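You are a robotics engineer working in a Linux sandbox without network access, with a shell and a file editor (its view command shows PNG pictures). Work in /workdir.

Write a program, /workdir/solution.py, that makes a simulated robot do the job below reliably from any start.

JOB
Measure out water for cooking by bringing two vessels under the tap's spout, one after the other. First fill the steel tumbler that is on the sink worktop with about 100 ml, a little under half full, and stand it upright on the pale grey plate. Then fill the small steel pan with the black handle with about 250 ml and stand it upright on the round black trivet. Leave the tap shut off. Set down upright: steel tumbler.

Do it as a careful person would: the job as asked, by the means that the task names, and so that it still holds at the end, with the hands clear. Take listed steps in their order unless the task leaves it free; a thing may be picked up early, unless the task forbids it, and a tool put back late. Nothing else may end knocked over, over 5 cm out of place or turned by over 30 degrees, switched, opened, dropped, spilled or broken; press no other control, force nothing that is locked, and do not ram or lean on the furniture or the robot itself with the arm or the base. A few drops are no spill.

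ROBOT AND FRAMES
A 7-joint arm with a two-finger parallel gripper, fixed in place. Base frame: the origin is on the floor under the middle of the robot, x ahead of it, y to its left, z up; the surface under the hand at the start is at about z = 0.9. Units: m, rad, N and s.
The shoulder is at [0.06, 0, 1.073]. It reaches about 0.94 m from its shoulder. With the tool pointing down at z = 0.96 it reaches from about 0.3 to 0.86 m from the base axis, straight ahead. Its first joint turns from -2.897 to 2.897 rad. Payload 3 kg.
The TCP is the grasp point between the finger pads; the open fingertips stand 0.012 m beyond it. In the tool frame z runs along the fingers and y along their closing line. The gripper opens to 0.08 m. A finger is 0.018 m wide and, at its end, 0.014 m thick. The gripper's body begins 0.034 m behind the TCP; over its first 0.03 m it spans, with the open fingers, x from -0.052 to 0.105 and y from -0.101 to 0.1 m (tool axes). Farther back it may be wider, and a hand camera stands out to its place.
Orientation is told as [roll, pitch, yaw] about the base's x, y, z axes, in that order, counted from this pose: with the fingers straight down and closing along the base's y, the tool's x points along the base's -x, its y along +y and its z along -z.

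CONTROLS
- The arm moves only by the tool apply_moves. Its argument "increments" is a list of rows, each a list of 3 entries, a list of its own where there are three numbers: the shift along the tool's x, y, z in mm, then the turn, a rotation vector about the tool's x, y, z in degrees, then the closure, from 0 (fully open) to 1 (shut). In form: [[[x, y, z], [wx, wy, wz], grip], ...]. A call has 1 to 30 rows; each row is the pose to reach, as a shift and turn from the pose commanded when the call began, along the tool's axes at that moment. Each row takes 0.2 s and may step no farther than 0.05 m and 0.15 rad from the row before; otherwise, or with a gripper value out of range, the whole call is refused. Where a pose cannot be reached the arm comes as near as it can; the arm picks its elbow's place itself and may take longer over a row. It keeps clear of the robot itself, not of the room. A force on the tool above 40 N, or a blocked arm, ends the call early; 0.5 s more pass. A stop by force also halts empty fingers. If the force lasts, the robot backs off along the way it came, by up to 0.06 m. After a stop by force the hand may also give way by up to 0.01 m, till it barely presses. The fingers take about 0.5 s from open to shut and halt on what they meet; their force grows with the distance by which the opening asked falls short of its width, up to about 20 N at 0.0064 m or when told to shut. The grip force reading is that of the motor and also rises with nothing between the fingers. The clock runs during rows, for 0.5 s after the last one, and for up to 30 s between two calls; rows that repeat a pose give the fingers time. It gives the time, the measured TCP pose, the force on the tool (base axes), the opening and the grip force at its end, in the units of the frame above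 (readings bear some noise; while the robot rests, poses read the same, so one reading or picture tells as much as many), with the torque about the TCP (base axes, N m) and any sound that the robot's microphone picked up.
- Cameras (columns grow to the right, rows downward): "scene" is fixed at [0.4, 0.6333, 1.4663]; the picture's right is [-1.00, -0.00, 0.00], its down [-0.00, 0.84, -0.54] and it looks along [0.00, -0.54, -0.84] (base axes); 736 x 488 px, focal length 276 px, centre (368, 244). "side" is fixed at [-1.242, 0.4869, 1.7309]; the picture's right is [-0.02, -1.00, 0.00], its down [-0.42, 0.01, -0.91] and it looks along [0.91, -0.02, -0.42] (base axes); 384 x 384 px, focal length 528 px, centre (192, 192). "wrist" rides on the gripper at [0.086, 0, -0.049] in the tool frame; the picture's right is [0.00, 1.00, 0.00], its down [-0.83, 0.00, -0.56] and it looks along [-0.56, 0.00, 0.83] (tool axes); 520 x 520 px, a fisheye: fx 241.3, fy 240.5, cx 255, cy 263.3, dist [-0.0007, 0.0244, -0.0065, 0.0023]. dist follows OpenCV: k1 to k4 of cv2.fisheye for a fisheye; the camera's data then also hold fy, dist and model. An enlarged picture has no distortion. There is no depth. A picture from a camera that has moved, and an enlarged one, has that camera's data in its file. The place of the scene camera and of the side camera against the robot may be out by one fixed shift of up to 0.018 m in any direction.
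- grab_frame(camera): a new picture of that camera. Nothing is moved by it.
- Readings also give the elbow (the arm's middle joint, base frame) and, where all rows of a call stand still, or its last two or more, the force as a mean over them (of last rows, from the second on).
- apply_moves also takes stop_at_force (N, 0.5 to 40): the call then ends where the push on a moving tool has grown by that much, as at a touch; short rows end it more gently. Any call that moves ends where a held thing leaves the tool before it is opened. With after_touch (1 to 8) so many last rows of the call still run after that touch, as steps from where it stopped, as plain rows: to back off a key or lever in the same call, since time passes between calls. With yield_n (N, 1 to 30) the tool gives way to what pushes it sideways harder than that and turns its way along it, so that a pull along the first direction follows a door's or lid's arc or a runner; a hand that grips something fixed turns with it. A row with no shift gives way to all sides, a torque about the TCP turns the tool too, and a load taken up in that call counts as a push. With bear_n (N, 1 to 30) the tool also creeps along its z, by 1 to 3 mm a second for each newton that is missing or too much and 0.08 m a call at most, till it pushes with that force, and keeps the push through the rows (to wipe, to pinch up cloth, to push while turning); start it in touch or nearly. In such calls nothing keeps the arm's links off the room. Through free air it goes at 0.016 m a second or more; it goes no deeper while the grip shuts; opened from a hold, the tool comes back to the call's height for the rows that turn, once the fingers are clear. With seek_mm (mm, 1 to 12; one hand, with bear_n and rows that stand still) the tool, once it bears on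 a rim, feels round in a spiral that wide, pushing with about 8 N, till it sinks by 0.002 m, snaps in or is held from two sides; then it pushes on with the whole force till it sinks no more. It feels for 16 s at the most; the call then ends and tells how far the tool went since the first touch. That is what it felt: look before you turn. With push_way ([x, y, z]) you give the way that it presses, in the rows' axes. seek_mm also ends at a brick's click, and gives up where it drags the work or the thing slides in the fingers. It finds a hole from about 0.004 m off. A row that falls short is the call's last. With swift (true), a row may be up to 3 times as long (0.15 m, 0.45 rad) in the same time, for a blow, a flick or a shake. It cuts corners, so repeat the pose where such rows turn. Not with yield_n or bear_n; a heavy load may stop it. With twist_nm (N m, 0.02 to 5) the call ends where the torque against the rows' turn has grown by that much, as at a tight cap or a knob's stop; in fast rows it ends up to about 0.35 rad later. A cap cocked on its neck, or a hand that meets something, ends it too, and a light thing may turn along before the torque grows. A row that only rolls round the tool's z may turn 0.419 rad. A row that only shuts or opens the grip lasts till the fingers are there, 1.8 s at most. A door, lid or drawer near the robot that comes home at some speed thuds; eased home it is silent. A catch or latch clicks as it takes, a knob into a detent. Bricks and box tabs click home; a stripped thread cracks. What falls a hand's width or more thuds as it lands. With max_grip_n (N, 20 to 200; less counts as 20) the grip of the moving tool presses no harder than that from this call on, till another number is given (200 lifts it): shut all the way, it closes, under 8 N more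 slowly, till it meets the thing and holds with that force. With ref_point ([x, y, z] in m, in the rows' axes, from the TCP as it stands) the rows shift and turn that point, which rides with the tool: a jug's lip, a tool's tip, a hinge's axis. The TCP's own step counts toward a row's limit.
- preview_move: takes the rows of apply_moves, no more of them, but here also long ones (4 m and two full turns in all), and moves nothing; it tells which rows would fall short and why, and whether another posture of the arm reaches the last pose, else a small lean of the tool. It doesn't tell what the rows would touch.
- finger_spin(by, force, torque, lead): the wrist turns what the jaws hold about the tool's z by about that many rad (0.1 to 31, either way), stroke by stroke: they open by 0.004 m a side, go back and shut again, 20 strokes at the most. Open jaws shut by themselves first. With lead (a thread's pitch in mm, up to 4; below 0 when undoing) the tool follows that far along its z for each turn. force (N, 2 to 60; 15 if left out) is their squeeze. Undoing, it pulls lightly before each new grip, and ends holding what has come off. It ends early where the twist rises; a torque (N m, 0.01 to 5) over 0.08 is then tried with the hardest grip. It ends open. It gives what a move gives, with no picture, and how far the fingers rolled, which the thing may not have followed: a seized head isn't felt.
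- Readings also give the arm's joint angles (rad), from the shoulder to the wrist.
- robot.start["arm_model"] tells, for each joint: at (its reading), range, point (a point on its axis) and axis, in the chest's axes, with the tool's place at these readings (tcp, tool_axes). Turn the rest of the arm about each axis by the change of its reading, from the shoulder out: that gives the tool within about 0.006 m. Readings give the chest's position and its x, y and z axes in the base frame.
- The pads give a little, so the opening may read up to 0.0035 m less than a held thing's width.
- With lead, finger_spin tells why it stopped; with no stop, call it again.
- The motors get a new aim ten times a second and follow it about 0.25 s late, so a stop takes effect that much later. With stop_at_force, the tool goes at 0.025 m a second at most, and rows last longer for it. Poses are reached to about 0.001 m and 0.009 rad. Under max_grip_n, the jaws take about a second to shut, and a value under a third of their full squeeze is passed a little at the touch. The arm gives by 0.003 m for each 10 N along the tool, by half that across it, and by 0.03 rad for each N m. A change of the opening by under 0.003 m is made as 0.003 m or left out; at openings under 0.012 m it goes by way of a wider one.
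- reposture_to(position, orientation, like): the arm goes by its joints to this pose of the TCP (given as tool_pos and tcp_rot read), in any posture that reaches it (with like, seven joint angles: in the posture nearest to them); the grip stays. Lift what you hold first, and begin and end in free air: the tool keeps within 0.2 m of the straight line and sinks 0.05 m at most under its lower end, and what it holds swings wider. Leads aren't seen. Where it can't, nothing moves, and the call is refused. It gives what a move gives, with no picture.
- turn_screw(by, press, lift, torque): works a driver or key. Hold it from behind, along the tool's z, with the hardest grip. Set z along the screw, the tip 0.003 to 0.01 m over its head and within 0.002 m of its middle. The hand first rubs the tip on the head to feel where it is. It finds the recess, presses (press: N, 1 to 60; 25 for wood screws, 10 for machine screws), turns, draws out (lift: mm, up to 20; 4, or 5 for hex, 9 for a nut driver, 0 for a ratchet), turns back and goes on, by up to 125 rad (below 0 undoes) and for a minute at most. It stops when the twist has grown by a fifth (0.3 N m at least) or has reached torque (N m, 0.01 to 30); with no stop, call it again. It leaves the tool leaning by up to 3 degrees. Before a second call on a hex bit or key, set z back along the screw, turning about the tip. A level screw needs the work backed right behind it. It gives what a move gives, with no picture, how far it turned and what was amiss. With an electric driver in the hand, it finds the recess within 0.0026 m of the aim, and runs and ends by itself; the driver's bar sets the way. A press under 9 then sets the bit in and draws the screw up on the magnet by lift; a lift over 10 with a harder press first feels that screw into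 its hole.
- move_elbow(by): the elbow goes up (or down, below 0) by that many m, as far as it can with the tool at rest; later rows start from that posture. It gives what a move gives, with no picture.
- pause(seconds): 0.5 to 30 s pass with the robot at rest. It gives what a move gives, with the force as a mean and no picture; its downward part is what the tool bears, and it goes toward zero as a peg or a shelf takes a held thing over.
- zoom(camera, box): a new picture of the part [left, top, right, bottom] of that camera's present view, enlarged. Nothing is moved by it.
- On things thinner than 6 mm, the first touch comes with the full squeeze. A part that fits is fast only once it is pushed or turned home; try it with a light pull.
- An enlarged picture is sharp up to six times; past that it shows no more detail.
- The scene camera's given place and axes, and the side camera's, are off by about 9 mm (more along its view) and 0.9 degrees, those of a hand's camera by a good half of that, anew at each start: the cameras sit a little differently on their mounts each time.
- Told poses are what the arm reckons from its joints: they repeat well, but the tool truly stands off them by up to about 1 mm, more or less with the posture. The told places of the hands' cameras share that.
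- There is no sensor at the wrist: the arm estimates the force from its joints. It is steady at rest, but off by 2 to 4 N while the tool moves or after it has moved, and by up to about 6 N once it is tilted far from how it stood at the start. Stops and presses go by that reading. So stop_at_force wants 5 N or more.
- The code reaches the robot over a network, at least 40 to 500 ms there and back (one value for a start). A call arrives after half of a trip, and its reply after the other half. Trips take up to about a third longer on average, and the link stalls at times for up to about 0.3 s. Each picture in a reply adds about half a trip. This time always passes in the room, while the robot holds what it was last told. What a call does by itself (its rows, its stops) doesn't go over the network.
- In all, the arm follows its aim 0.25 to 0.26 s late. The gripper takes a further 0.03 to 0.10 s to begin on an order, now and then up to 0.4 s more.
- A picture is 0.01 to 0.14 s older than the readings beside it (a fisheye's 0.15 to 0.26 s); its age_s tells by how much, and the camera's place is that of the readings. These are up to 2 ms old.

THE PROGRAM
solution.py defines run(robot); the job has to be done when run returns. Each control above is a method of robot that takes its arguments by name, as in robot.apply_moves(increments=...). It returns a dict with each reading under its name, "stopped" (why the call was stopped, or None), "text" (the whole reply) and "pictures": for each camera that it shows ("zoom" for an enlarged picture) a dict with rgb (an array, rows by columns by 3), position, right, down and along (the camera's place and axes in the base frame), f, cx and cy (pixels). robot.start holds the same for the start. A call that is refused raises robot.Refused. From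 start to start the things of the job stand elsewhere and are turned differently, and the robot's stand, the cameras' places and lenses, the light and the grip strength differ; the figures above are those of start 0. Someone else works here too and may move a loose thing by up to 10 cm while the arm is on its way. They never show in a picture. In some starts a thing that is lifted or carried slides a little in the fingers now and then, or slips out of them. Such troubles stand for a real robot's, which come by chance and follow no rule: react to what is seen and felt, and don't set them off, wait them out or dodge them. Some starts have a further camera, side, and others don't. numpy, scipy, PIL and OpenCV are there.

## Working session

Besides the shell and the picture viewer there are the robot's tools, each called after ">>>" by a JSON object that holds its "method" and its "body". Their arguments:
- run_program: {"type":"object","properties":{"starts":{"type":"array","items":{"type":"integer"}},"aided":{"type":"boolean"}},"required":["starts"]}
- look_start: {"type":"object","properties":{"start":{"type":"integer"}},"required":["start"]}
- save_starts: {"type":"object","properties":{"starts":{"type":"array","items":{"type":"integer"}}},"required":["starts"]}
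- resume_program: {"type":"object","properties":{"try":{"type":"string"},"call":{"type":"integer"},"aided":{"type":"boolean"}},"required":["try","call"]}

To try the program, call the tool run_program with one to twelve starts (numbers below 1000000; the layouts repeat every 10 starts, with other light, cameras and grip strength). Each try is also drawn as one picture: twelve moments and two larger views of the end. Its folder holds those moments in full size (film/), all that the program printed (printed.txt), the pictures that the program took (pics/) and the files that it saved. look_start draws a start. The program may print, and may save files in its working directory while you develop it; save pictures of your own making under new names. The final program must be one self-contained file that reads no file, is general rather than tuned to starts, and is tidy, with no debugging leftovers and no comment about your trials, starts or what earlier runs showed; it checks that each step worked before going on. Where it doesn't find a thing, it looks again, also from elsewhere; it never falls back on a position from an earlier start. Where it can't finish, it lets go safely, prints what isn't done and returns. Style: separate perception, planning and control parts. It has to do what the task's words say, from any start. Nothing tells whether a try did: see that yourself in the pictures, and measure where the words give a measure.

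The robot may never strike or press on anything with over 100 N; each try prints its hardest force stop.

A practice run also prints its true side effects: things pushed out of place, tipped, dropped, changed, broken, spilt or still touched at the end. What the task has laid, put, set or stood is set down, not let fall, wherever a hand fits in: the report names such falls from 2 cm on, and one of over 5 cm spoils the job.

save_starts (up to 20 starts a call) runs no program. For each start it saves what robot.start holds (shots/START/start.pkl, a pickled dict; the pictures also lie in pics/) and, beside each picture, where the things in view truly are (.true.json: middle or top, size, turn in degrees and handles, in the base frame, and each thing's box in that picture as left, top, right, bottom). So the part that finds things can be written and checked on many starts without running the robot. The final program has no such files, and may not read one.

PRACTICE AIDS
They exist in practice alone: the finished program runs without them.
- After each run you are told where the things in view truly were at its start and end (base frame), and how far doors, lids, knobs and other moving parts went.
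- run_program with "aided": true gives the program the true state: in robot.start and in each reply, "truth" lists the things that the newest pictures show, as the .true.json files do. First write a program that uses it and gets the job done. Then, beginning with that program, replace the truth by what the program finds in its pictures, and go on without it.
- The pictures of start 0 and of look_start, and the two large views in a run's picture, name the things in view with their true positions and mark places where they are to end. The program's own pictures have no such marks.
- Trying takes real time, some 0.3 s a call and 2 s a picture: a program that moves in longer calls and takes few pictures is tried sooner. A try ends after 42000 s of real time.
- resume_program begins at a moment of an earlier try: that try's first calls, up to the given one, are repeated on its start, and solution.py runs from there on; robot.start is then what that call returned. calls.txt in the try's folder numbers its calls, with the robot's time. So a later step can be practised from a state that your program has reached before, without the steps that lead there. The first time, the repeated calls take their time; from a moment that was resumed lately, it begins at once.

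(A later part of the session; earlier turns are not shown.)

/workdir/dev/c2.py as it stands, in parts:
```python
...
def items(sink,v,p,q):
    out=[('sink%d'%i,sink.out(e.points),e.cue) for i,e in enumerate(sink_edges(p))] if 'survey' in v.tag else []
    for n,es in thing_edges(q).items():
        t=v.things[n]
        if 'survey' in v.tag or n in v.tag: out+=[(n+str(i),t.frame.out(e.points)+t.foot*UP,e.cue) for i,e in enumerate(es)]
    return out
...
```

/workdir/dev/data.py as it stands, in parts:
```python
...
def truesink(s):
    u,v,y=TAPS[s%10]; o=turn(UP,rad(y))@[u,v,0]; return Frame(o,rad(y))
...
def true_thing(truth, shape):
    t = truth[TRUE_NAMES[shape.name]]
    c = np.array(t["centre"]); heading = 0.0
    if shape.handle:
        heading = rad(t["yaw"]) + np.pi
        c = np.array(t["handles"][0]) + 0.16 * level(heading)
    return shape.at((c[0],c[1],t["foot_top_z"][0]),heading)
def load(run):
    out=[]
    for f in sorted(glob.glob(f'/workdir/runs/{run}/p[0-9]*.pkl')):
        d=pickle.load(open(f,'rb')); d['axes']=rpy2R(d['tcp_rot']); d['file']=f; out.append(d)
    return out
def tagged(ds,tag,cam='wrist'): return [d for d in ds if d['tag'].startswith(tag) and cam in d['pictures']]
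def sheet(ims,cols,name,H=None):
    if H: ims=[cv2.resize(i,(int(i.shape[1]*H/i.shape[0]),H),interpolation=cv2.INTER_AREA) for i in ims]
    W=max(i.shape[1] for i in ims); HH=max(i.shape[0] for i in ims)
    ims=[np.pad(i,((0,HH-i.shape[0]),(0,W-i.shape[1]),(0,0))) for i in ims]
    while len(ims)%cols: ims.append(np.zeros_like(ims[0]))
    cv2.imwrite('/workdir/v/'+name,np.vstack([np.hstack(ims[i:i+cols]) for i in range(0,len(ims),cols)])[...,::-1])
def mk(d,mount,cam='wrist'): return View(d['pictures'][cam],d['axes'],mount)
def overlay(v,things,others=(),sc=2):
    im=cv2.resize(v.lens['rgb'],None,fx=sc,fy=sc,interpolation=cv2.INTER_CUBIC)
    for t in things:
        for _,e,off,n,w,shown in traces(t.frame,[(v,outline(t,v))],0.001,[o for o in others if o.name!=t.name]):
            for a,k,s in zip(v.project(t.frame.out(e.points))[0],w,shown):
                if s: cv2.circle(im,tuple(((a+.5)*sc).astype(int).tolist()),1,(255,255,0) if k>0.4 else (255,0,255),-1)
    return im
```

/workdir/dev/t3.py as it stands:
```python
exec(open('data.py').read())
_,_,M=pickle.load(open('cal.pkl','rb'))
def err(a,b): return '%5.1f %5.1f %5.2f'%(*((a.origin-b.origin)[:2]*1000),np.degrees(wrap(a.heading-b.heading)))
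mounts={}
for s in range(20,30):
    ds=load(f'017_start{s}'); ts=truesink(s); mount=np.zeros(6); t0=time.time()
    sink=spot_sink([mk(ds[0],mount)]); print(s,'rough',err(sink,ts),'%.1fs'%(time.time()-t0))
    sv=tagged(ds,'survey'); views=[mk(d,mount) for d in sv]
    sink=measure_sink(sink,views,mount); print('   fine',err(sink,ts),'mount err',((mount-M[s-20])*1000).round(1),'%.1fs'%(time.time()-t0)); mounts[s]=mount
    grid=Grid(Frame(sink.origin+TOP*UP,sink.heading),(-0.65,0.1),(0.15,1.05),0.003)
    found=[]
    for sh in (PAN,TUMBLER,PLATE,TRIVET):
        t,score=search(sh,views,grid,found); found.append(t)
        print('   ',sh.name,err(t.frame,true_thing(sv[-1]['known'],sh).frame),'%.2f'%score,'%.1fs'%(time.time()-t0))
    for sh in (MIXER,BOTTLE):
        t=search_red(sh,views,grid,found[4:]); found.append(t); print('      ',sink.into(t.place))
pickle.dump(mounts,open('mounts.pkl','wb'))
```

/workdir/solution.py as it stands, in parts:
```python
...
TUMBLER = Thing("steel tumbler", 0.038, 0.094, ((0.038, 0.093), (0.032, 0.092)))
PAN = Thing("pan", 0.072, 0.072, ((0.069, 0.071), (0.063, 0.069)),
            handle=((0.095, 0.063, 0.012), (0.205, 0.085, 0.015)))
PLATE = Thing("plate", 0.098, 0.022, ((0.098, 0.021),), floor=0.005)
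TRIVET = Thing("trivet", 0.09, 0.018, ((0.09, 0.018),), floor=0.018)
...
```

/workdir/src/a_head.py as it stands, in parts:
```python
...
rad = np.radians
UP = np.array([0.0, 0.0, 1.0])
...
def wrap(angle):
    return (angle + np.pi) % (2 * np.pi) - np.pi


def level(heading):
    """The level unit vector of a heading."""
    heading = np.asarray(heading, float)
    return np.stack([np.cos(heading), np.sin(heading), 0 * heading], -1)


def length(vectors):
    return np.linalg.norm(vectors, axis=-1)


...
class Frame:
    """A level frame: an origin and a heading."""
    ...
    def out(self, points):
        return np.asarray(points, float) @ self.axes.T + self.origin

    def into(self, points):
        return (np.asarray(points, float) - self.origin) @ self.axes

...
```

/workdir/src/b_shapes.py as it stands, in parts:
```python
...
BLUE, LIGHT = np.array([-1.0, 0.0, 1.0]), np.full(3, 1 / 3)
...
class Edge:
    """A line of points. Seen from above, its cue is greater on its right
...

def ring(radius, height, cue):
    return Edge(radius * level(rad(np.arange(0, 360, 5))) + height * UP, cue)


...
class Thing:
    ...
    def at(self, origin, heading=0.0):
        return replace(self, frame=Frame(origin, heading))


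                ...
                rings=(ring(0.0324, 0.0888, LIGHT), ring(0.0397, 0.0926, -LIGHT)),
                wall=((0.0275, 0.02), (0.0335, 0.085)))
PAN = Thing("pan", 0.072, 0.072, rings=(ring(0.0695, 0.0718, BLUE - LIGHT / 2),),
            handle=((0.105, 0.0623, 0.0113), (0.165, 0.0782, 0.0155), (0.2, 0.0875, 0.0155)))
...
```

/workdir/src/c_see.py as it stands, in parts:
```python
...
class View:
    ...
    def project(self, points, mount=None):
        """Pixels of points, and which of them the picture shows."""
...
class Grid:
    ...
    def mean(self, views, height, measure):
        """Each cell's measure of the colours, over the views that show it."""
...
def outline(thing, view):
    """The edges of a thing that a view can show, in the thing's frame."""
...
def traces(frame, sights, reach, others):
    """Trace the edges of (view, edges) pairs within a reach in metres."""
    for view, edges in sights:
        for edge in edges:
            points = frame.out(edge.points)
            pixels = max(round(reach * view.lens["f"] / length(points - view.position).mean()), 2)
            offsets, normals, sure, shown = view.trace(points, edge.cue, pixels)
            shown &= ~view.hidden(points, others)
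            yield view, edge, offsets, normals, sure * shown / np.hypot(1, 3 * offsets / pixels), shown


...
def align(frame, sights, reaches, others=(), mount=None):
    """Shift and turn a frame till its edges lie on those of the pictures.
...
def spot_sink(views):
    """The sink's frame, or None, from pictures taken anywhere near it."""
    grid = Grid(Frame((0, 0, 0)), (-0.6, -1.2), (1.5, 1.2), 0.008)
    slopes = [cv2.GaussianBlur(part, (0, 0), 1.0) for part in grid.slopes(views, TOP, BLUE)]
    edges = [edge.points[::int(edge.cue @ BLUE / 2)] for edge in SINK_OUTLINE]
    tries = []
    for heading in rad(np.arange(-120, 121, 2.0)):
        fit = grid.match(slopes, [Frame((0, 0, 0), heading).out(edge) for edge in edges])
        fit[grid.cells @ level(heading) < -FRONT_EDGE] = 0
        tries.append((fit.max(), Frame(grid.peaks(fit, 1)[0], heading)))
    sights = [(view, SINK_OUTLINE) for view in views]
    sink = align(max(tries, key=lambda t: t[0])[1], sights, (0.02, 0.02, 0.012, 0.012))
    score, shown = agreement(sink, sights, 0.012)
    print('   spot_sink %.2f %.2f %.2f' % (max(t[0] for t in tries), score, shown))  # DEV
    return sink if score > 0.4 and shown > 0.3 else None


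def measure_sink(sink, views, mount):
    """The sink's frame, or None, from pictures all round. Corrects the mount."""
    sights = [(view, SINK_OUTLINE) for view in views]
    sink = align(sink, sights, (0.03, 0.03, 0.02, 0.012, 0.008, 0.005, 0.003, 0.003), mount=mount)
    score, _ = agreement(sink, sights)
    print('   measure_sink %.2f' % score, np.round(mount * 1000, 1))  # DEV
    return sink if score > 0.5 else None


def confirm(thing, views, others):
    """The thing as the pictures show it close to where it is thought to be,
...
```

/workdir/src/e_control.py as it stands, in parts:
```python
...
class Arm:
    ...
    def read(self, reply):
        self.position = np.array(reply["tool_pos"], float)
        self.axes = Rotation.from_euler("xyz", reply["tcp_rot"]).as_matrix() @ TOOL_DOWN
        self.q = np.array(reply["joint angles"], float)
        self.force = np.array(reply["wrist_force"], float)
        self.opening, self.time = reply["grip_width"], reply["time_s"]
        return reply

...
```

```bash
cd /workdir/dev; sed -i 's/return sink if score > 0.4 and shown > 0.3 else None/return sink if score > 0.0 and shown > 0.3 else None/; s/return sink if score > 0.5 else None/return sink if score > 0.0 else None/' ../src/c_see.py; python3 t3.py
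```

```text
   spot_sink 0.34 0.38 1.00
20 rough  -9.9   6.2  0.23 1.6s
   measure_sink 0.49 [ 2.7  6.2 -6.1 -2.  -4.4  7.4]
   fine   0.9  -1.5 -0.07 mount err [ 0.5  0.6 -0.   0.6 -1.3  2.6] 1.8s
    pan  -0.1   0.8  0.11 0.71 2.5s
    steel tumbler   0.4   0.3  0.16 0.79 2.7s
    plate   1.2  -0.1  0.04 0.91 2.8s
    trivet   0.5   1.2  0.17 0.89 2.9s
   red mixer 0.9103723
       [-0.107  0.853  0.9  ]
   red bottle 0.8822314
       [0.001 0.4   0.9  ]
   spot_sink 0.33 0.60 0.74
21 rough   4.2   0.3 -0.24 1.6s
   measure_sink 0.59 [ 3.8 -0.5 -7.  -4.7  3.3 -0.5]
   fine  -0.8  -0.0 -0.01 mount err [-0.1 -0.1  0.1  0.3  1.2 -0.2] 2.1s
    pan  -1.0   0.4  0.14 0.71 2.8s
    steel tumbler  -1.0  -0.1  0.10 0.83 3.0s
    plate  -0.7  -0.4 -0.51 0.90 3.1s
    trivet  -0.5  -0.1  0.54 0.85 3.2s
   red mixer 0.9363374
       [-0.107  0.85   0.9  ]
   red bottle 0.99793386
       [-0.011  0.394  0.9  ]
   spot_sink 0.33 0.38 1.00
22 rough  -2.2  -1.4  0.20 1.9s
   measure_sink 0.57 [-0.3  3.8 -9.1 -3.6  5.   2.5]
   fine   0.0  -0.2 -0.04 mount err [ 0.9  0.4  0.2  0.4 -1.3 -0.3] 2.6s
    pan  -1.1   0.9 -0.04 0.69 3.4s
    steel tumbler  -0.9   0.6  0.37 0.80 3.5s
    plate   0.1  -0.0  0.35 0.86 3.6s
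    trivet  -0.4   1.1  0.05 0.79 3.8s
   red mixer 0.960336
       [-0.098  0.856  0.9  ]
   red bottle 1.0
       [-0.011  0.394  0.9  ]
   spot_sink 0.46 0.61 0.97
23 rough   3.7  11.7  0.25 1.6s
   measure_sink 0.51 [ 2.1 -6.  -4.6  1.1  2.1  1.9]
   fine   0.4   0.9  0.10 mount err [ 0.5  0.6 -0.2 -0.2 -0.4 -0.5] 2.0s
    pan   0.2   1.2  0.04 0.69 3.1s
    steel tumbler   0.5   0.9 -0.09 0.82 3.3s
    plate   0.6   0.7 -0.09 0.90 3.4s
    trivet   0.3   0.5  0.19 0.81 3.5s
   red mixer 0.8507654
       [-0.098  0.874  0.9  ]
   red bottle 0.9300379
       [0.001 0.4   0.9  ]
   spot_sink 0.38 0.53 0.86
24 rough   8.4  -6.5 -0.51 1.7s
   measure_sink 0.58 [ 1.1 -0.2  9.6  0.5  3.  -1.9]
   fine   0.6   0.2  0.11 mount err [ 0.9  1.2  0.2  2.2 -1.5  0.4] 2.1s
    pan  -0.4   0.0  0.30 0.72 2.8s
    steel tumbler  -0.3   0.5  0.25 0.81 3.2s
    plate   0.2  -0.3  0.05 0.91 3.3s
    trivet   0.0   0.1  0.13 0.86 3.4s
   red mixer 0.94949645
       [-0.11   0.847  0.9  ]
   red bottle 0.9903581
       [0.001 0.4   0.9  ]
   spot_sink 0.44 0.61 0.88
25 rough  -5.1  -3.9 -0.72 1.6s
   measure_sink 0.53 [ -0.3   5.6  -4.    4.7  -8.5 -15. ]
   fine   0.4   0.6  0.24 mount err [ 1.3  0.9  0.3  2.3 -2.3 -2.8] 1.9s
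    pan  -1.6   0.7  0.27 0.69 2.6s
    steel tumbler  -1.4   0.3 -0.02 0.81 2.8s
    plate  -2.2  -0.2 -0.11 0.87 2.9s
    trivet  -1.5  -0.9  0.04 0.75 3.0s
   red mixer 0.95032215
       [-0.104  0.85   0.9  ]
   red bottle 0.8195593
       [0.004 0.403 0.9  ]
   spot_sink 0.42 0.53 0.89
26 rough  -1.3   6.3  0.29 1.7s
   measure_sink 0.55 [ 3.1 -3.4 -3.3 -1.  -7.3  5.4]
   fine   0.4  -0.7 -0.06 mount err [ 0.6  2.1  0.8  3.5 -1.4  2.5] 2.0s
    pan   0.1  -0.3  0.19 0.68 2.7s
    steel tumbler   0.1  -0.4  0.21 0.80 2.9s
    plate   0.4   0.0  0.50 0.89 3.0s
    trivet   0.7   0.6  0.26 0.81 3.1s
   red mixer 0.82925105
       [-0.098  0.883  0.9  ]
   red bottle 0.8347108
       [0.001 0.397 0.9  ]
   spot_sink 0.32 0.63 0.74
27 rough   2.3   1.9  0.34 1.6s
   measure_sink 0.58 [ 1.1  3.3 -0.   2.4 -3.6  4. ]
   fine   0.8   1.3  0.14 mount err [ 0.   0.9  0.2  1.1  0.8 -1.5] 2.2s
    pan  -0.9   1.1 -0.20 0.69 2.9s
    steel tumbler  -0.5   0.8 -0.00 0.76 3.1s
    plate  -0.7  -0.1 -0.01 0.82 3.2s
    trivet   1.0  -2.5  0.07 0.63 3.4s
   red mixer 0.8913498
       [-0.116  0.844  0.9  ]
   red bottle 0.8143354
       [-0.002  0.4    0.9  ]
   spot_sink 0.44 0.67 0.88
28 rough  -8.2   2.9  0.32 1.5s
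   measure_sink 0.55 [-5.5 -0.3 -2.2  2.  -2.4  2.1]
   fine   0.1  -1.3  0.03 mount err [ 1.2 -0.4  0.5 -1.  -1.7  0.5] 1.8s
    pan  -0.8  -0.3  0.18 0.70 2.4s
    steel tumbler  -0.1  -0.6  0.08 0.83 2.6s
    plate  -0.7  -0.3  0.12 0.91 2.7s
    trivet   0.6  -1.4  0.12 0.74 2.8s
   red mixer 0.9225762
       [-0.107  0.85   0.9  ]
   red bottle 0.8446384
       [-0.002  0.397  0.9  ]
   spot_sink 0.49 0.62 0.98
29 rough   2.8  17.3  0.09 1.5s
   measure_sink 0.61 [ 4.  -2.9 -4.4 11.7 -4.1 -2.4]
   fine  -0.4   3.0  0.08 mount err [ 1.4  0.8 -1.1  0.2  1.  -3.9] 1.8s
    pan  -0.4   3.2  0.21 0.69 2.5s
    steel tumbler  -0.1   2.9 -0.01 0.84 2.7s
    plate  -0.2   3.3 -0.13 0.89 2.8s
    trivet  -0.8   3.4 -0.56 0.92 2.9s
   red mixer 0.8980853
       [-0.11   0.853  0.9  ]
   red bottle 0.8615702
       [0.001 0.397 0.9  ]
```

```bash
cd /workdir/dev; cat > t4.py <<'E'
exec(open('data.py').read())
_,_,M=pickle.load(open('cal.pkl','rb'))
import builtins
def err(a,b): return '%5.1f %5.1f %5.2f'%(*((a.origin-b.origin)[:2]*1000),np.degrees(wrap(a.heading-b.heading)))
print=lambda *a:None
P=builtins.print
for s in range(20,30):
    ds=load(f'017_start{s}'); ts=truesink(s); mount=np.zeros(6)
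    sink=Frame(ts.origin+[.01,-.01,0],ts.heading+.01)
    sv=tagged(ds,'survey'); views=[mk(d,mount) for d in sv]
    sink=measure_sink(sink,views,mount); P(s,'fine',err(sink,ts),'mount err',((mount-M[s-20])*1000).round(1))
    sights=[(v,SINK_OUTLINE) for v in views]
    sink=align(sink,sights,[.003]*8,mount=mount); P('   more',err(sink,ts),'mount err',((mount-M[s-20])*1000).round(1))
    things=[true_thing(sv[-1]['known'],sh) for sh in (PAN,TUMBLER,PLATE,TRIVET)]
    for it in range(3):
        things=[confirm(t,views,[o for o in things if o is not t])[0] for t in things]
        edges=SINK_OUTLINE+[Edge(sink.into(t.frame.out(e.points)),e.cue) for t in things for e in outline(t,views[0])]
        sink=align(sink,[(v,edges) for v in views],[.003]*2,mount=mount)
    P('   all ',err(sink,ts),'mount err',((mount-M[s-20])*1000).round(1))
    if s==29:
      for v in views:
        P([ (round(float(np.median(o[w>.3])),2) if (w>.3).sum()>5 else None) for _,e,o,n,w,sh in traces(sink,[(v,edges)],.004,())])
E
python3 t4.py
```

```text
20 fine   0.9  -1.5 -0.08 mount err [ 0.5  0.6 -0.   0.6 -1.3  2.7]
   more   0.8  -1.4 -0.07 mount err [ 0.4  0.6 -0.   0.5 -1.1  2.5]
   all    0.6  -0.7  0.01 mount err [ 0.6  0.6  0.3  0.9 -1.7  0.8]
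21 fine  -0.8  -0.0 -0.01 mount err [-0.1 -0.1  0.1  0.3  1.1 -0.2]
   more  -0.9  -0.0 -0.02 mount err [-0.1 -0.1  0.1  0.3  1.2 -0.1]
   all   -0.5   0.2  0.03 mount err [-0.3 -0.2  0.1  0.3  1.2 -1. ]
22 fine   0.1  -0.2 -0.04 mount err [ 0.9  0.4  0.2  0.5 -1.4 -0.3]
   more  -0.0  -0.2 -0.05 mount err [ 0.8  0.3  0.2  0.3 -1.1 -0.2]
   all    0.2  -0.0 -0.04 mount err [ 0.2 -0.1 -0.4 -0.3 -0.1 -0.8]
23 fine   0.3   0.8  0.08 mount err [ 0.5  0.6 -0.2 -0.2 -0.5 -0.1]
   more   0.3   0.9  0.08 mount err [ 0.5  0.6 -0.3 -0.3 -0.2 -0.1]
   all    0.6   0.8  0.12 mount err [ 0.1 -0.2 -0.4 -0.8 -0.1 -1. ]
24 fine   0.6   0.2  0.11 mount err [ 0.8  1.2  0.1  2.2 -1.4  0.4]
   more   0.6   0.2  0.11 mount err [ 0.8  1.2  0.1  2.2 -1.4  0.5]
   all    0.6   1.1  0.21 mount err [ 0.4  0.8 -0.1  1.9 -0.8 -1.8]
25 fine   0.5   0.6  0.24 mount err [ 1.3  0.9  0.3  2.2 -2.4 -2.6]
   more   0.0   1.0  0.23 mount err [ 1.2  0.7  0.2  1.9 -1.7 -3. ]
   all    0.1   1.7  0.29 mount err [ 0.5  0.3 -0.3  1.1 -0.4 -4.6]
26 fine   0.5  -0.7 -0.06 mount err [ 0.6  2.   0.8  3.4 -1.4  2.6]
   more   0.4  -0.8 -0.08 mount err [ 0.5  2.   0.7  3.4 -1.2  2.8]
   all    0.6  -0.9 -0.09 mount err [ 0.4  1.3  0.4  2.2 -1.5  2.8]
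27 fine   0.8   1.3  0.14 mount err [-0.   0.9  0.2  1.1  0.9 -1.4]
   more   0.8   1.3  0.14 mount err [ 0.   0.8  0.2  1.1  0.9 -1.5]
   all    0.6   0.5  0.07 mount err [-0.   1.   0.6  1.9 -0.5  0.2]
28 fine   0.1  -1.4  0.03 mount err [ 1.2 -0.4  0.5 -1.  -1.8  0.7]
   more   0.0  -1.3  0.03 mount err [ 1.2 -0.4  0.5 -1.  -1.7  0.6]
   all    0.1  -0.8  0.10 mount err [ 1.1 -0.5  0.6 -0.7 -2.  -0.7]
29 fine  -0.4   3.0  0.08 mount err [ 1.3  0.8 -1.1  0.2  1.  -3.8]
   more  -0.4   3.0  0.08 mount err [ 1.3  0.9 -1.1  0.3  1.1 -3.7]
   all    0.4   3.7  0.21 mount err [ 0.7  0.5 -1.3  0.2  1.9 -6.6]
[0.0, None, -0.25, 0.0, 0.5, None, 0.5, 0.25, -0.25, 0.25, 0.25, 0.25, 0.0, 0.25]
[-0.5, -0.25, -0.12, 0.25, -0.5, -0.25, 0.0, -0.12, 0.5, 0.5, -0.12, 0.0, 0.25, 0.0]
[0.25, -0.5, -0.25, 0.5, 0.0, -0.25, -0.25, 0.0, 0.0, 0.25, 0.25, 0.0, 0.0, 0.12]
[0.0, 0.25, 0.25, -0.25, 0.0, 0.5, 0.25, 0.0, 1.38, 0.0, 0.0, 0.25, 0.0, None]
```

```bash
cd /workdir/dev; cat > t5.py <<'E'
exec(open('data.py').read())
mounts=pickle.load(open('mounts.pkl','rb'))
_,_,M=pickle.load(open('cal.pkl','rb'))
def err(a,b): return '%5.1f %5.1f %5.2f'%(*((a.origin-b.origin)[:2]*1000),np.degrees(wrap(a.heading-b.heading)))
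ims=[]; prof=[]
for s in range(20,30):
    ds=load(f'017_start{s}')
    d=tagged(ds,'near_steel')[0]; v=mk(d,M[s-20]); t=true_thing(d['known'],TUMBLER)
    im=overlay(v,[t]); c=v.project(t.place+.05*UP)[0]
    ims.append(cv2.getRectSubPix(im,(400,480),tuple(c*2)))
    if s not in(20,25):
      cam=t.frame.into(v.position); print(cam)
      for _,e,o,n,w,sh in traces(t.frame,[(v,outline(t,v))],.004,()):
        p=t.frame.out(e.points); out=v.project(t.frame.out(e.points*[1.1,1.1,1]))[0]-v.project(p)[0]
        k=(out*n).sum(1)/(0.1*length(e.points[:,:2]))
        prof.append(np.where(w>.2,length(e.points[:,:2])+o/k,np.nan))
prof=np.array(prof); print(np.c_[e.points[:,2],np.nanmedian(prof,0),(~np.isnan(prof)).mean(0)])
sheet(ims,5,'m.png')
E
python3 t5.py
```

```text
[ 0.0189 -0.1243  0.0816]
[ 0.0942 -0.0828  0.0816]
[ 0.0156 -0.1256  0.0816]
[-0.12    0.0409  0.0818]
[ 0.0045 -0.1267  0.082 ]
[-0.1109 -0.0607  0.0823]
[ 0.0118 -0.1272  0.0823]
[-0.0673 -0.1069  0.0815]
[[0.02   0.0284 1.    ]
 [0.0228 0.0288 0.9375]
 [0.0257 0.029  1.    ]
 [0.0285 0.0292 1.    ]
 [0.0313 0.0294 1.    ]
 [0.0341 0.0297 1.    ]
 [0.037  0.0299 1.    ]
 [0.0398 0.0301 1.    ]
 [0.0426 0.0303 1.    ]
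 [0.0454 0.0305 1.    ]
 [0.0483 0.0305 1.    ]
 [0.0511 0.031  1.    ]
 [0.0539 0.0314 1.    ]
 [0.0567 0.0314 1.    ]
 [0.0596 0.0317 1.    ]
 [0.0624 0.0319 1.    ]
 [0.0652 0.0323 1.    ]
 [0.068  0.0324 1.    ]
 [0.0709 0.0327 1.    ]
 [0.0737 0.0328 1.    ]
 [0.0765 0.0332 1.    ]
 [0.0793 0.0335 1.    ]
 [0.0822 0.0338 1.    ]
 [0.085  0.034  0.9375]]
```

View /workdir/v/m.png

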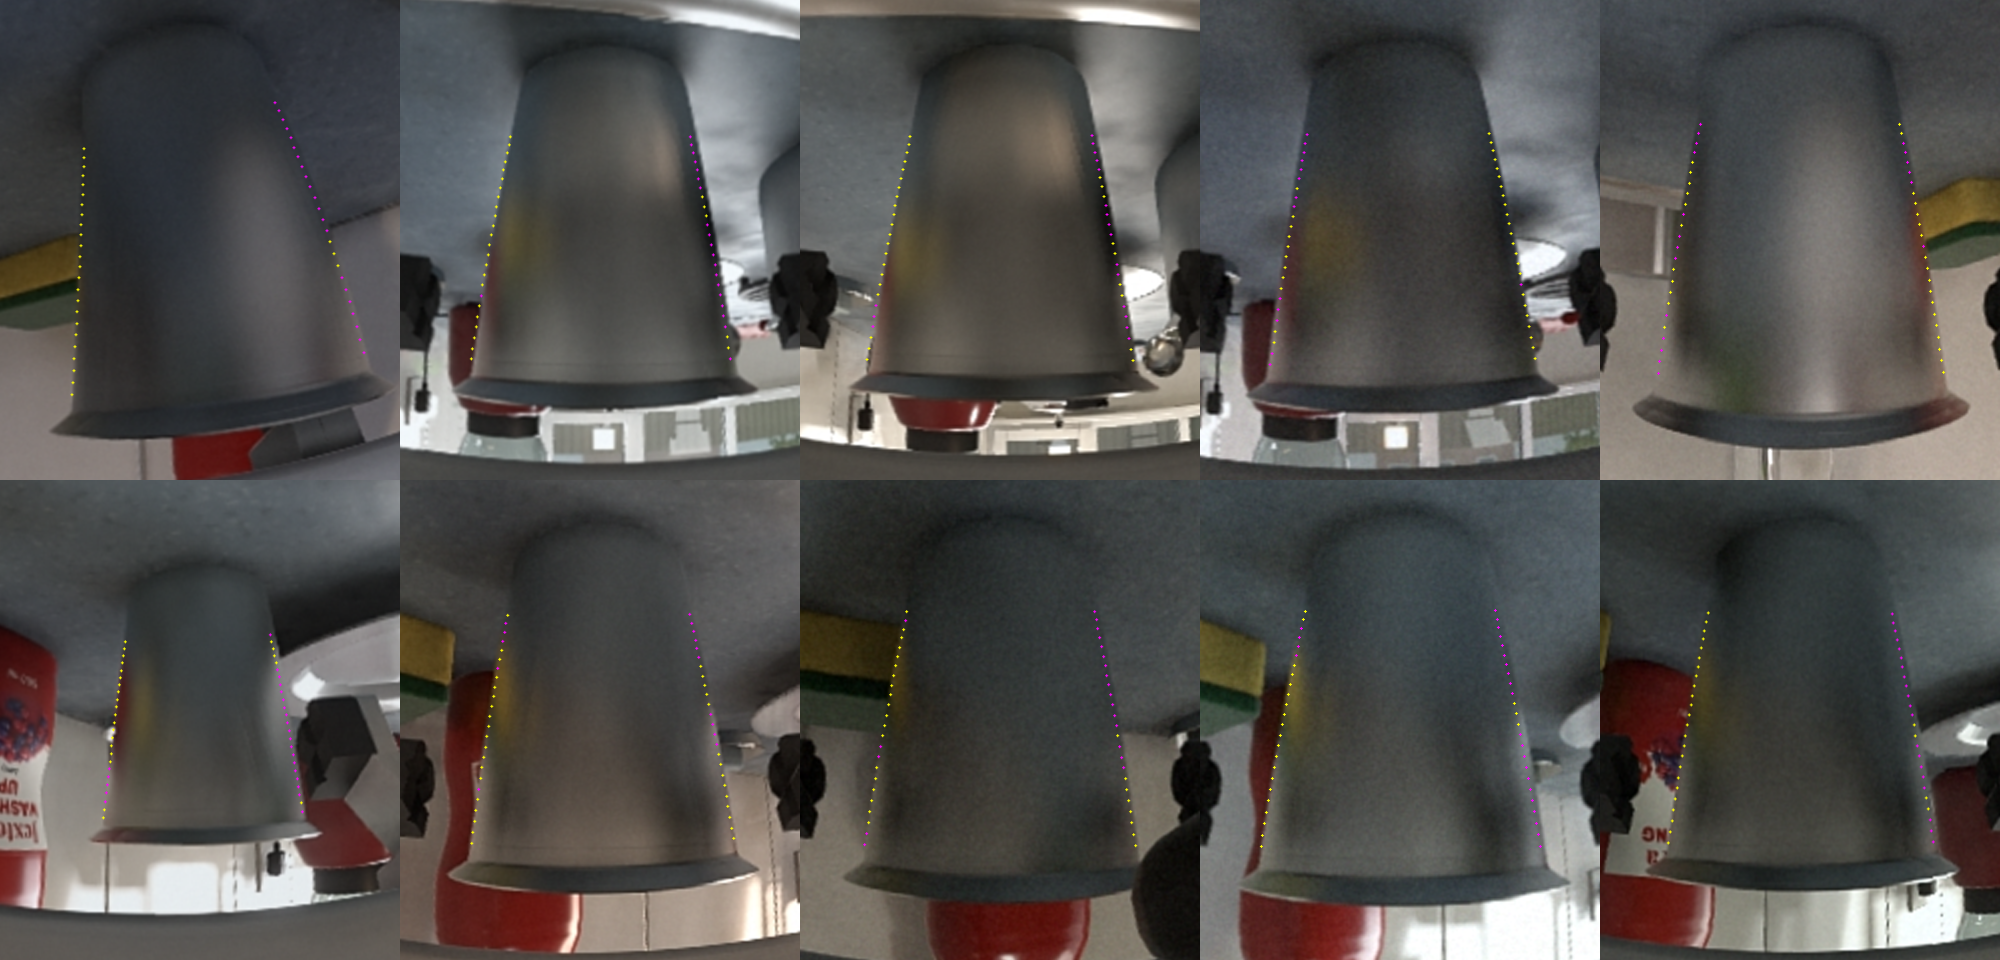

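```bash
cd /workdir/dev; sed -i 's/wall=((0.0275, 0.02), (0.0335, 0.085))/wall=((0.0294, 0.03), (0.034, 0.085))/' ../src/b_shapes.py; cat > t6.py <<'E'
exec(open('data.py').read())
mounts=pickle.load(open('mounts.pkl','rb'))
rng=np.random.default_rng(0)
SH=(TUMBLER,PAN,PLATE,TRIVET)
res={}
for s in range(20,30):
    ds=load(f'017_start{s}')
    for d in ds[1:]:
        if 'wrist' not in d['pictures']: continue
        v=mk(d,mounts[s]); things=[true_thing(d['known'],sh) for sh in SH]
        for t in things:
            others=[o for o in things if o is not t]
            cam=v.position-t.place; elev=np.degrees(np.arctan2(cam[2]-t.height,length(cam[:2])))
            g,sc=confirm(t.at(t.place+0.003*level(rng.uniform(0,7)),t.frame.heading+rng.normal()*.01),[v],others)
            if sc is None: continue
            neg=[]
            for k in range(6):
                g2,s2=confirm(t.at(t.place+rng.uniform(.012,.08)*level(rng.uniform(0,7)),t.frame.heading+rng.normal()*.1),[v],others)
                if s2 is not None and length(g2.place-t.place)>.006: neg.append(s2)
            res.setdefault((d['tag'],t.name),[]).append((elev,sc,length(g.place-t.place)*1000,max(neg+[0]),abs(np.degrees(g.frame.heading-t.frame.heading))))
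for k,r in res.items():
    r=np.array(r); print('%-20s %-14s n%2d elev %3.0f-%3.0f score min %.2f med %.2f  err max %.1f med %.1f  neg max %.2f head %.1f'%(*k,len(r),r[:,0].min(),r[:,0].max(),r[:,1].min(),np.median(r[:,1]),r[:,2].max(),np.median(r[:,2]),r[:,3].max(),r[:,4].max()))
E
python3 t6.py
```

```text
survey0              steel tumbler  n10 elev  41- 49 score min 0.73 med 0.85  err max 2.1 med 1.0  neg max 0.31 head 1.4
survey0              pan            n10 elev  57- 62 score min 0.60 med 0.67  err max 2.3 med 0.5  neg max 0.44 head 0.7
survey0              plate          n10 elev  38- 42 score min 0.83 med 0.92  err max 3.9 med 1.4  neg max 0.24 head 0.9
survey0              trivet         n10 elev  36- 41 score min 0.77 med 0.87  err max 4.1 med 1.6  neg max 0.39 head 0.9
survey1              steel tumbler  n10 elev  34- 41 score min 0.71 med 0.79  err max 3.0 med 1.4  neg max 0.33 head 1.3
survey1              pan            n10 elev  53- 65 score min 0.67 med 0.70  err max 3.8 med 1.5  neg max 0.38 head 0.5
survey1              plate          n10 elev  45- 50 score min 0.93 med 0.95  err max 2.9 med 1.1  neg max 0.11 head 0.9
survey1              trivet         n10 elev  56- 67 score min 0.71 med 0.86  err max 3.6 med 1.1  neg max 0.40 head 1.5
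survey2              steel tumbler  n10 elev  44- 54 score min 0.82 med 0.89  err max 3.6 med 0.9  neg max 0.24 head 0.8
survey2              pan            n10 elev  71- 83 score min 0.74 med 0.76  err max 3.6 med 1.4  neg max 0.27 head 0.3
survey2              plate          n10 elev  51- 57 score min 0.94 med 0.97  err max 3.8 med 1.0  neg max 0.14 head 2.1
survey2              trivet         n 4 elev  57- 61 score min 0.93 med 0.96  err max 3.4 med 1.3  neg max 0.44 head 0.9
survey3              steel tumbler  n10 elev  31- 38 score min 0.71 med 0.82  err max 3.2 med 1.4  neg max 0.32 head 1.1
survey3              pan            n10 elev  50- 60 score min 0.72 med 0.75  err max 3.2 med 1.3  neg max 0.33 head 0.7
survey3              plate          n 8 elev  33- 37 score min 0.94 med 0.96  err max 3.3 med 1.3  neg max 0.21 head 1.3
hover_steel tumbler  steel tumbler  n10 elev  34- 35 score min 0.60 med 0.72  err max 2.3 med 1.2  neg max 0.22 head 1.2
hover_steel tumbler  pan            n 5 elev  25- 39 score min 0.54 med 0.60  err max 2.2 med 1.0  neg max 0.25 head 0.7
near_steel tumbler   steel tumbler  n10 elev  -6- -4 score min 0.52 med 0.80  err max 3.8 med 1.6  neg max 0.60 head 6.7
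hover_pan            pan            n10 elev  73- 74 score min 0.64 med 0.67  err max 1.6 med 1.1  neg max 0.38 head 0.2
hover_pan            trivet         n 9 elev  35- 41 score min 0.73 med 0.74  err max 1.9 med 1.2  neg max 0.39 head 0.9
near_pan             pan            n10 elev  33- 57 score min 0.55 med 0.66  err max 2.5 med 2.0  neg max 0.36 head 0.3
near_pan             trivet         n 9 elev  22- 27 score min 0.67 med 0.71  err max 2.9 med 1.5  neg max 0.44 head 1.3
lever                steel tumbler  n 9 elev  -3-  0 score min 0.87 med 0.94  err max 5.7 med 2.7  neg max 1.00 head 0.7
hover_steel tumbler  plate          n 9 elev  24- 65 score min 0.59 med 0.77  err max 2.4 med 1.1  neg max 0.36 head 1.1
hover_steel tumbler  trivet         n 6 elev  17- 22 score min 0.72 med 0.73  err max 5.7 med 3.8  neg max 0.60 head 1.3
near_steel tumbler   pan            n 4 elev   2-  3 score min 0.12 med 0.45  err max 15.8 med 4.6  neg max 0.40 head 2.9
near_steel tumbler   plate          n 6 elev  10- 12 score min 0.52 med 0.66  err max 3.6 med 2.2  neg max 0.53 head 0.7
near_steel tumbler   trivet         n 1 elev   7-  7 score min 0.69 med 0.69  err max 8.1 med 8.1  neg max 0.62 head 0.5
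lever                plate          n 1 elev   6-  6 score min 0.74 med 0.74  err max 7.9 med 7.9  neg max 0.74 head 0.2
hover_pan            steel tumbler  n 1 elev  32- 32 score min 0.75 med 0.75  err max 1.5 med 1.5  neg max 0.23 head 0.2
hover_pan            plate          n 1 elev  38- 38 score min 0.79 med 0.79  err max 0.5 med 0.5  neg max 0.10 head 0.2
near_pan             plate          n 1 elev  24- 24 score min 0.92 med 0.92  err max 1.4 med 1.4  neg max 0.18 head 0.2
```

```bash
cd /workdir/dev; python3 - <<'E'
s=open('../src/b_shapes.py').read()
s=s.replace('''def ring(radius, height, cue):
    return Edge(radius * level(rad(np.arange(0, 360, 5))) + height * UP, cue)''','''def ring(radius, height, cue, degrees=(0, 360)):
    return Edge(radius * level(rad(np.arange(*degrees, 5))) + height * UP, cue)''')
s=s.replace("rings=(ring(0.0695, 0.0718, BLUE - LIGHT / 2),),","rings=(ring(0.0695, 0.0718, BLUE - LIGHT / 2, (115, 425)),),")
open('../src/b_shapes.py','w').write(s)
E
python3 t6.py | grep -E "pan  |near_steel tumbler   steel"; sed -i 's|sure \* shown / np.hypot(1, 3 \* offsets / pixels), shown|sure * shown / (1 + (1.5 * offsets / pixels) ** 4), shown|' ../src/c_see.py; echo; python3 t6.py; python3 t4.py | grep fine
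```

```text
survey0              pan            n10 elev  57- 62 score min 0.62 med 0.71  err max 2.3 med 0.6  neg max 0.41 head 0.7
survey1              pan            n10 elev  53- 65 score min 0.71 med 0.75  err max 3.7 med 1.5  neg max 0.52 head 0.4
survey2              pan            n10 elev  71- 83 score min 0.80 med 0.82  err max 3.6 med 1.4  neg max 0.29 head 0.3
survey3              pan            n10 elev  50- 60 score min 0.78 med 0.82  err max 3.2 med 1.3  neg max 0.35 head 0.7
hover_steel tumbler  pan            n 5 elev  25- 39 score min 0.59 med 0.65  err max 2.0 med 1.0  neg max 0.28 head 0.4
near_steel tumbler   steel tumbler  n10 elev  -6- -4 score min 0.52 med 0.80  err max 3.8 med 1.6  neg max 0.60 head 6.7
hover_pan            pan            n10 elev  73- 74 score min 0.70 med 0.74  err max 1.8 med 1.0  neg max 0.34 head 0.3
hover_pan            trivet         n 9 elev  35- 41 score min 0.73 med 0.74  err max 1.9 med 1.2  neg max 0.39 head 0.9
near_pan             pan            n10 elev  33- 57 score min 0.56 med 0.66  err max 2.5 med 2.0  neg max 0.36 head 0.3
near_pan             trivet         n 9 elev  22- 27 score min 0.67 med 0.71  err max 2.9 med 1.5  neg max 0.44 head 1.3
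near_steel tumbler   pan            n 4 elev   2-  3 score min 0.11 med 0.50  err max 15.7 med 4.1  neg max 0.48 head 3.5
hover_pan            steel tumbler  n 1 elev  32- 32 score min 0.75 med 0.75  err max 1.5 med 1.5  neg max 0.23 head 0.2
hover_pan            plate          n 1 elev  38- 38 score min 0.79 med 0.79  err max 0.5 med 0.5  neg max 0.10 head 0.2
near_pan             plate          n 1 elev  24- 24 score min 0.92 med 0.92  err max 1.4 med 1.4  neg max 0.18 head 0.2

survey0              steel tumbler  n10 elev  41- 49 score min 0.80 med 0.94  err max 2.1 med 1.0  neg max 0.36 head 1.4
survey0              pan            n10 elev  57- 62 score min 0.75 med 0.81  err max 2.3 med 0.6  neg max 0.46 head 0.7
survey0              plate          n10 elev  38- 42 score min 0.89 med 0.99  err max 3.9 med 1.4  neg max 0.28 head 1.2
survey0              trivet         n10 elev  36- 41 score min 0.84 med 0.95  err max 4.1 med 1.5  neg max 0.47 head 0.9
survey1              steel tumbler  n10 elev  34- 41 score min 0.82 med 0.90  err max 3.0 med 1.3  neg max 0.40 head 1.3
survey1              pan            n10 elev  53- 65 score min 0.81 med 0.82  err max 3.7 med 1.5  neg max 0.48 head 0.5
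survey1              plate          n10 elev  45- 50 score min 0.99 med 1.00  err max 2.9 med 1.1  neg max 0.16 head 0.9
survey1              trivet         n10 elev  56- 67 score min 0.77 med 0.91  err max 3.6 med 1.1  neg max 0.48 head 1.5
survey2              steel tumbler  n10 elev  44- 54 score min 0.90 med 0.97  err max 3.6 med 0.9  neg max 0.27 head 0.8
survey2              pan            n10 elev  71- 83 score min 0.86 med 0.88  err max 3.6 med 1.4  neg max 0.34 head 0.3
survey2              plate          n10 elev  51- 57 score min 0.99 med 1.00  err max 3.8 med 0.9  neg max 0.17 head 2.1
survey2              trivet         n 4 elev  57- 61 score min 0.96 med 0.99  err max 3.3 med 1.3  neg max 0.50 head 0.9
survey3              steel tumbler  n10 elev  31- 38 score min 0.83 med 0.93  err max 3.2 med 1.4  neg max 0.36 head 1.0
survey3              pan            n10 elev  50- 60 score min 0.84 med 0.90  err max 3.2 med 1.3  neg max 0.40 head 0.7
survey3              plate          n 8 elev  33- 37 score min 0.97 med 0.99  err max 3.3 med 1.3  neg max 0.27 head 1.3
hover_steel tumbler  steel tumbler  n10 elev  34- 35 score min 0.67 med 0.82  err max 2.2 med 1.2  neg max 0.24 head 1.2
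hover_steel tumbler  pan            n 5 elev  25- 39 score min 0.67 med 0.71  err max 2.0 med 1.0  neg max 0.30 head 0.5
near_steel tumbler   steel tumbler  n10 elev  -6- -4 score min 0.62 med 0.89  err max 13.0 med 1.6  neg max 0.67 head 30.6
hover_pan            pan            n10 elev  73- 74 score min 0.78 med 0.82  err max 1.7 med 1.0  neg max 0.33 head 0.2
hover_pan            trivet         n 9 elev  35- 41 score min 0.77 med 0.85  err max 2.0 med 1.2  neg max 0.42 head 1.2
near_pan             pan            n10 elev  33- 57 score min 0.68 med 0.77  err max 2.5 med 2.0  neg max 0.39 head 0.3
near_pan             trivet         n 9 elev  22- 27 score min 0.73 med 0.77  err max 2.9 med 1.5  neg max 0.50 head 1.6
lever                steel tumbler  n 9 elev  -3-  0 score min 0.95 med 0.98  err max 6.0 med 2.7  neg max 1.00 head 0.7
hover_steel tumbler  plate          n 9 elev  24- 65 score min 0.64 med 0.88  err max 2.5 med 1.1  neg max 0.53 head 1.2
hover_steel tumbler  trivet         n 6 elev  17- 22 score min 0.81 med 0.82  err max 5.5 med 3.7  neg max 0.69 head 1.4
near_steel tumbler   pan            n 4 elev   2-  3 score min 0.12 med 0.58  err max 16.3 med 3.7  neg max 0.57 head 2.9
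near_steel tumbler   plate          n 6 elev  10- 12 score min 0.57 med 0.76  err max 3.6 med 2.3  neg max 0.62 head 0.9
near_steel tumbler   trivet         n 1 elev   7-  7 score min 0.75 med 0.75  err max 13.2 med 13.2  neg max 0.71 head 0.5
lever                plate          n 1 elev   6-  6 score min 0.84 med 0.84  err max 8.7 med 8.7  neg max 0.84 head 0.2
hover_pan            steel tumbler  n 1 elev  32- 32 score min 0.85 med 0.85  err max 1.5 med 1.5  neg max 0.27 head 0.2
hover_pan            plate          n 1 elev  38- 38 score min 0.95 med 0.95  err max 0.3 med 0.3  neg max 0.12 head 0.2
near_pan             plate          n 1 elev  24- 24 score min 0.99 med 0.99  err max 1.4 med 1.4  neg max 0.21 head 0.2
20 fine   0.9  -1.6 -0.09 mount err [ 0.4  0.7 -0.   0.6 -1.2  3. ]
21 fine  -0.8   0.1 -0.00 mount err [-0.1 -0.2  0.1  0.2  1.2 -0.7]
22 fine   0.0  -0.3 -0.06 mount err [ 0.8  0.3  0.1  0.3 -1.1 -0.1]
23 fine   0.3   0.9  0.08 mount err [ 0.4  0.6 -0.3 -0.3 -0.2 -0.2]
24 fine   0.6   0.3  0.11 mount err [ 0.9  1.2  0.2  2.2 -1.4  0.3]
25 fine   0.4   0.6  0.24 mount err [ 1.4  0.9  0.3  2.2 -2.4 -2.9]
26 fine   0.4  -0.7 -0.07 mount err [ 0.6  2.   0.8  3.4 -1.5  2.7]
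27 fine   0.8   1.3  0.14 mount err [ 0.1  0.8  0.2  1.1  0.7 -1.5]
28 fine   0.1  -1.4  0.02 mount err [ 1.2 -0.5  0.5 -1.  -1.7  0.8]
29 fine  -0.4   3.0  0.08 mount err [ 1.3  0.8 -1.1  0.1  1.1 -3.9]
```

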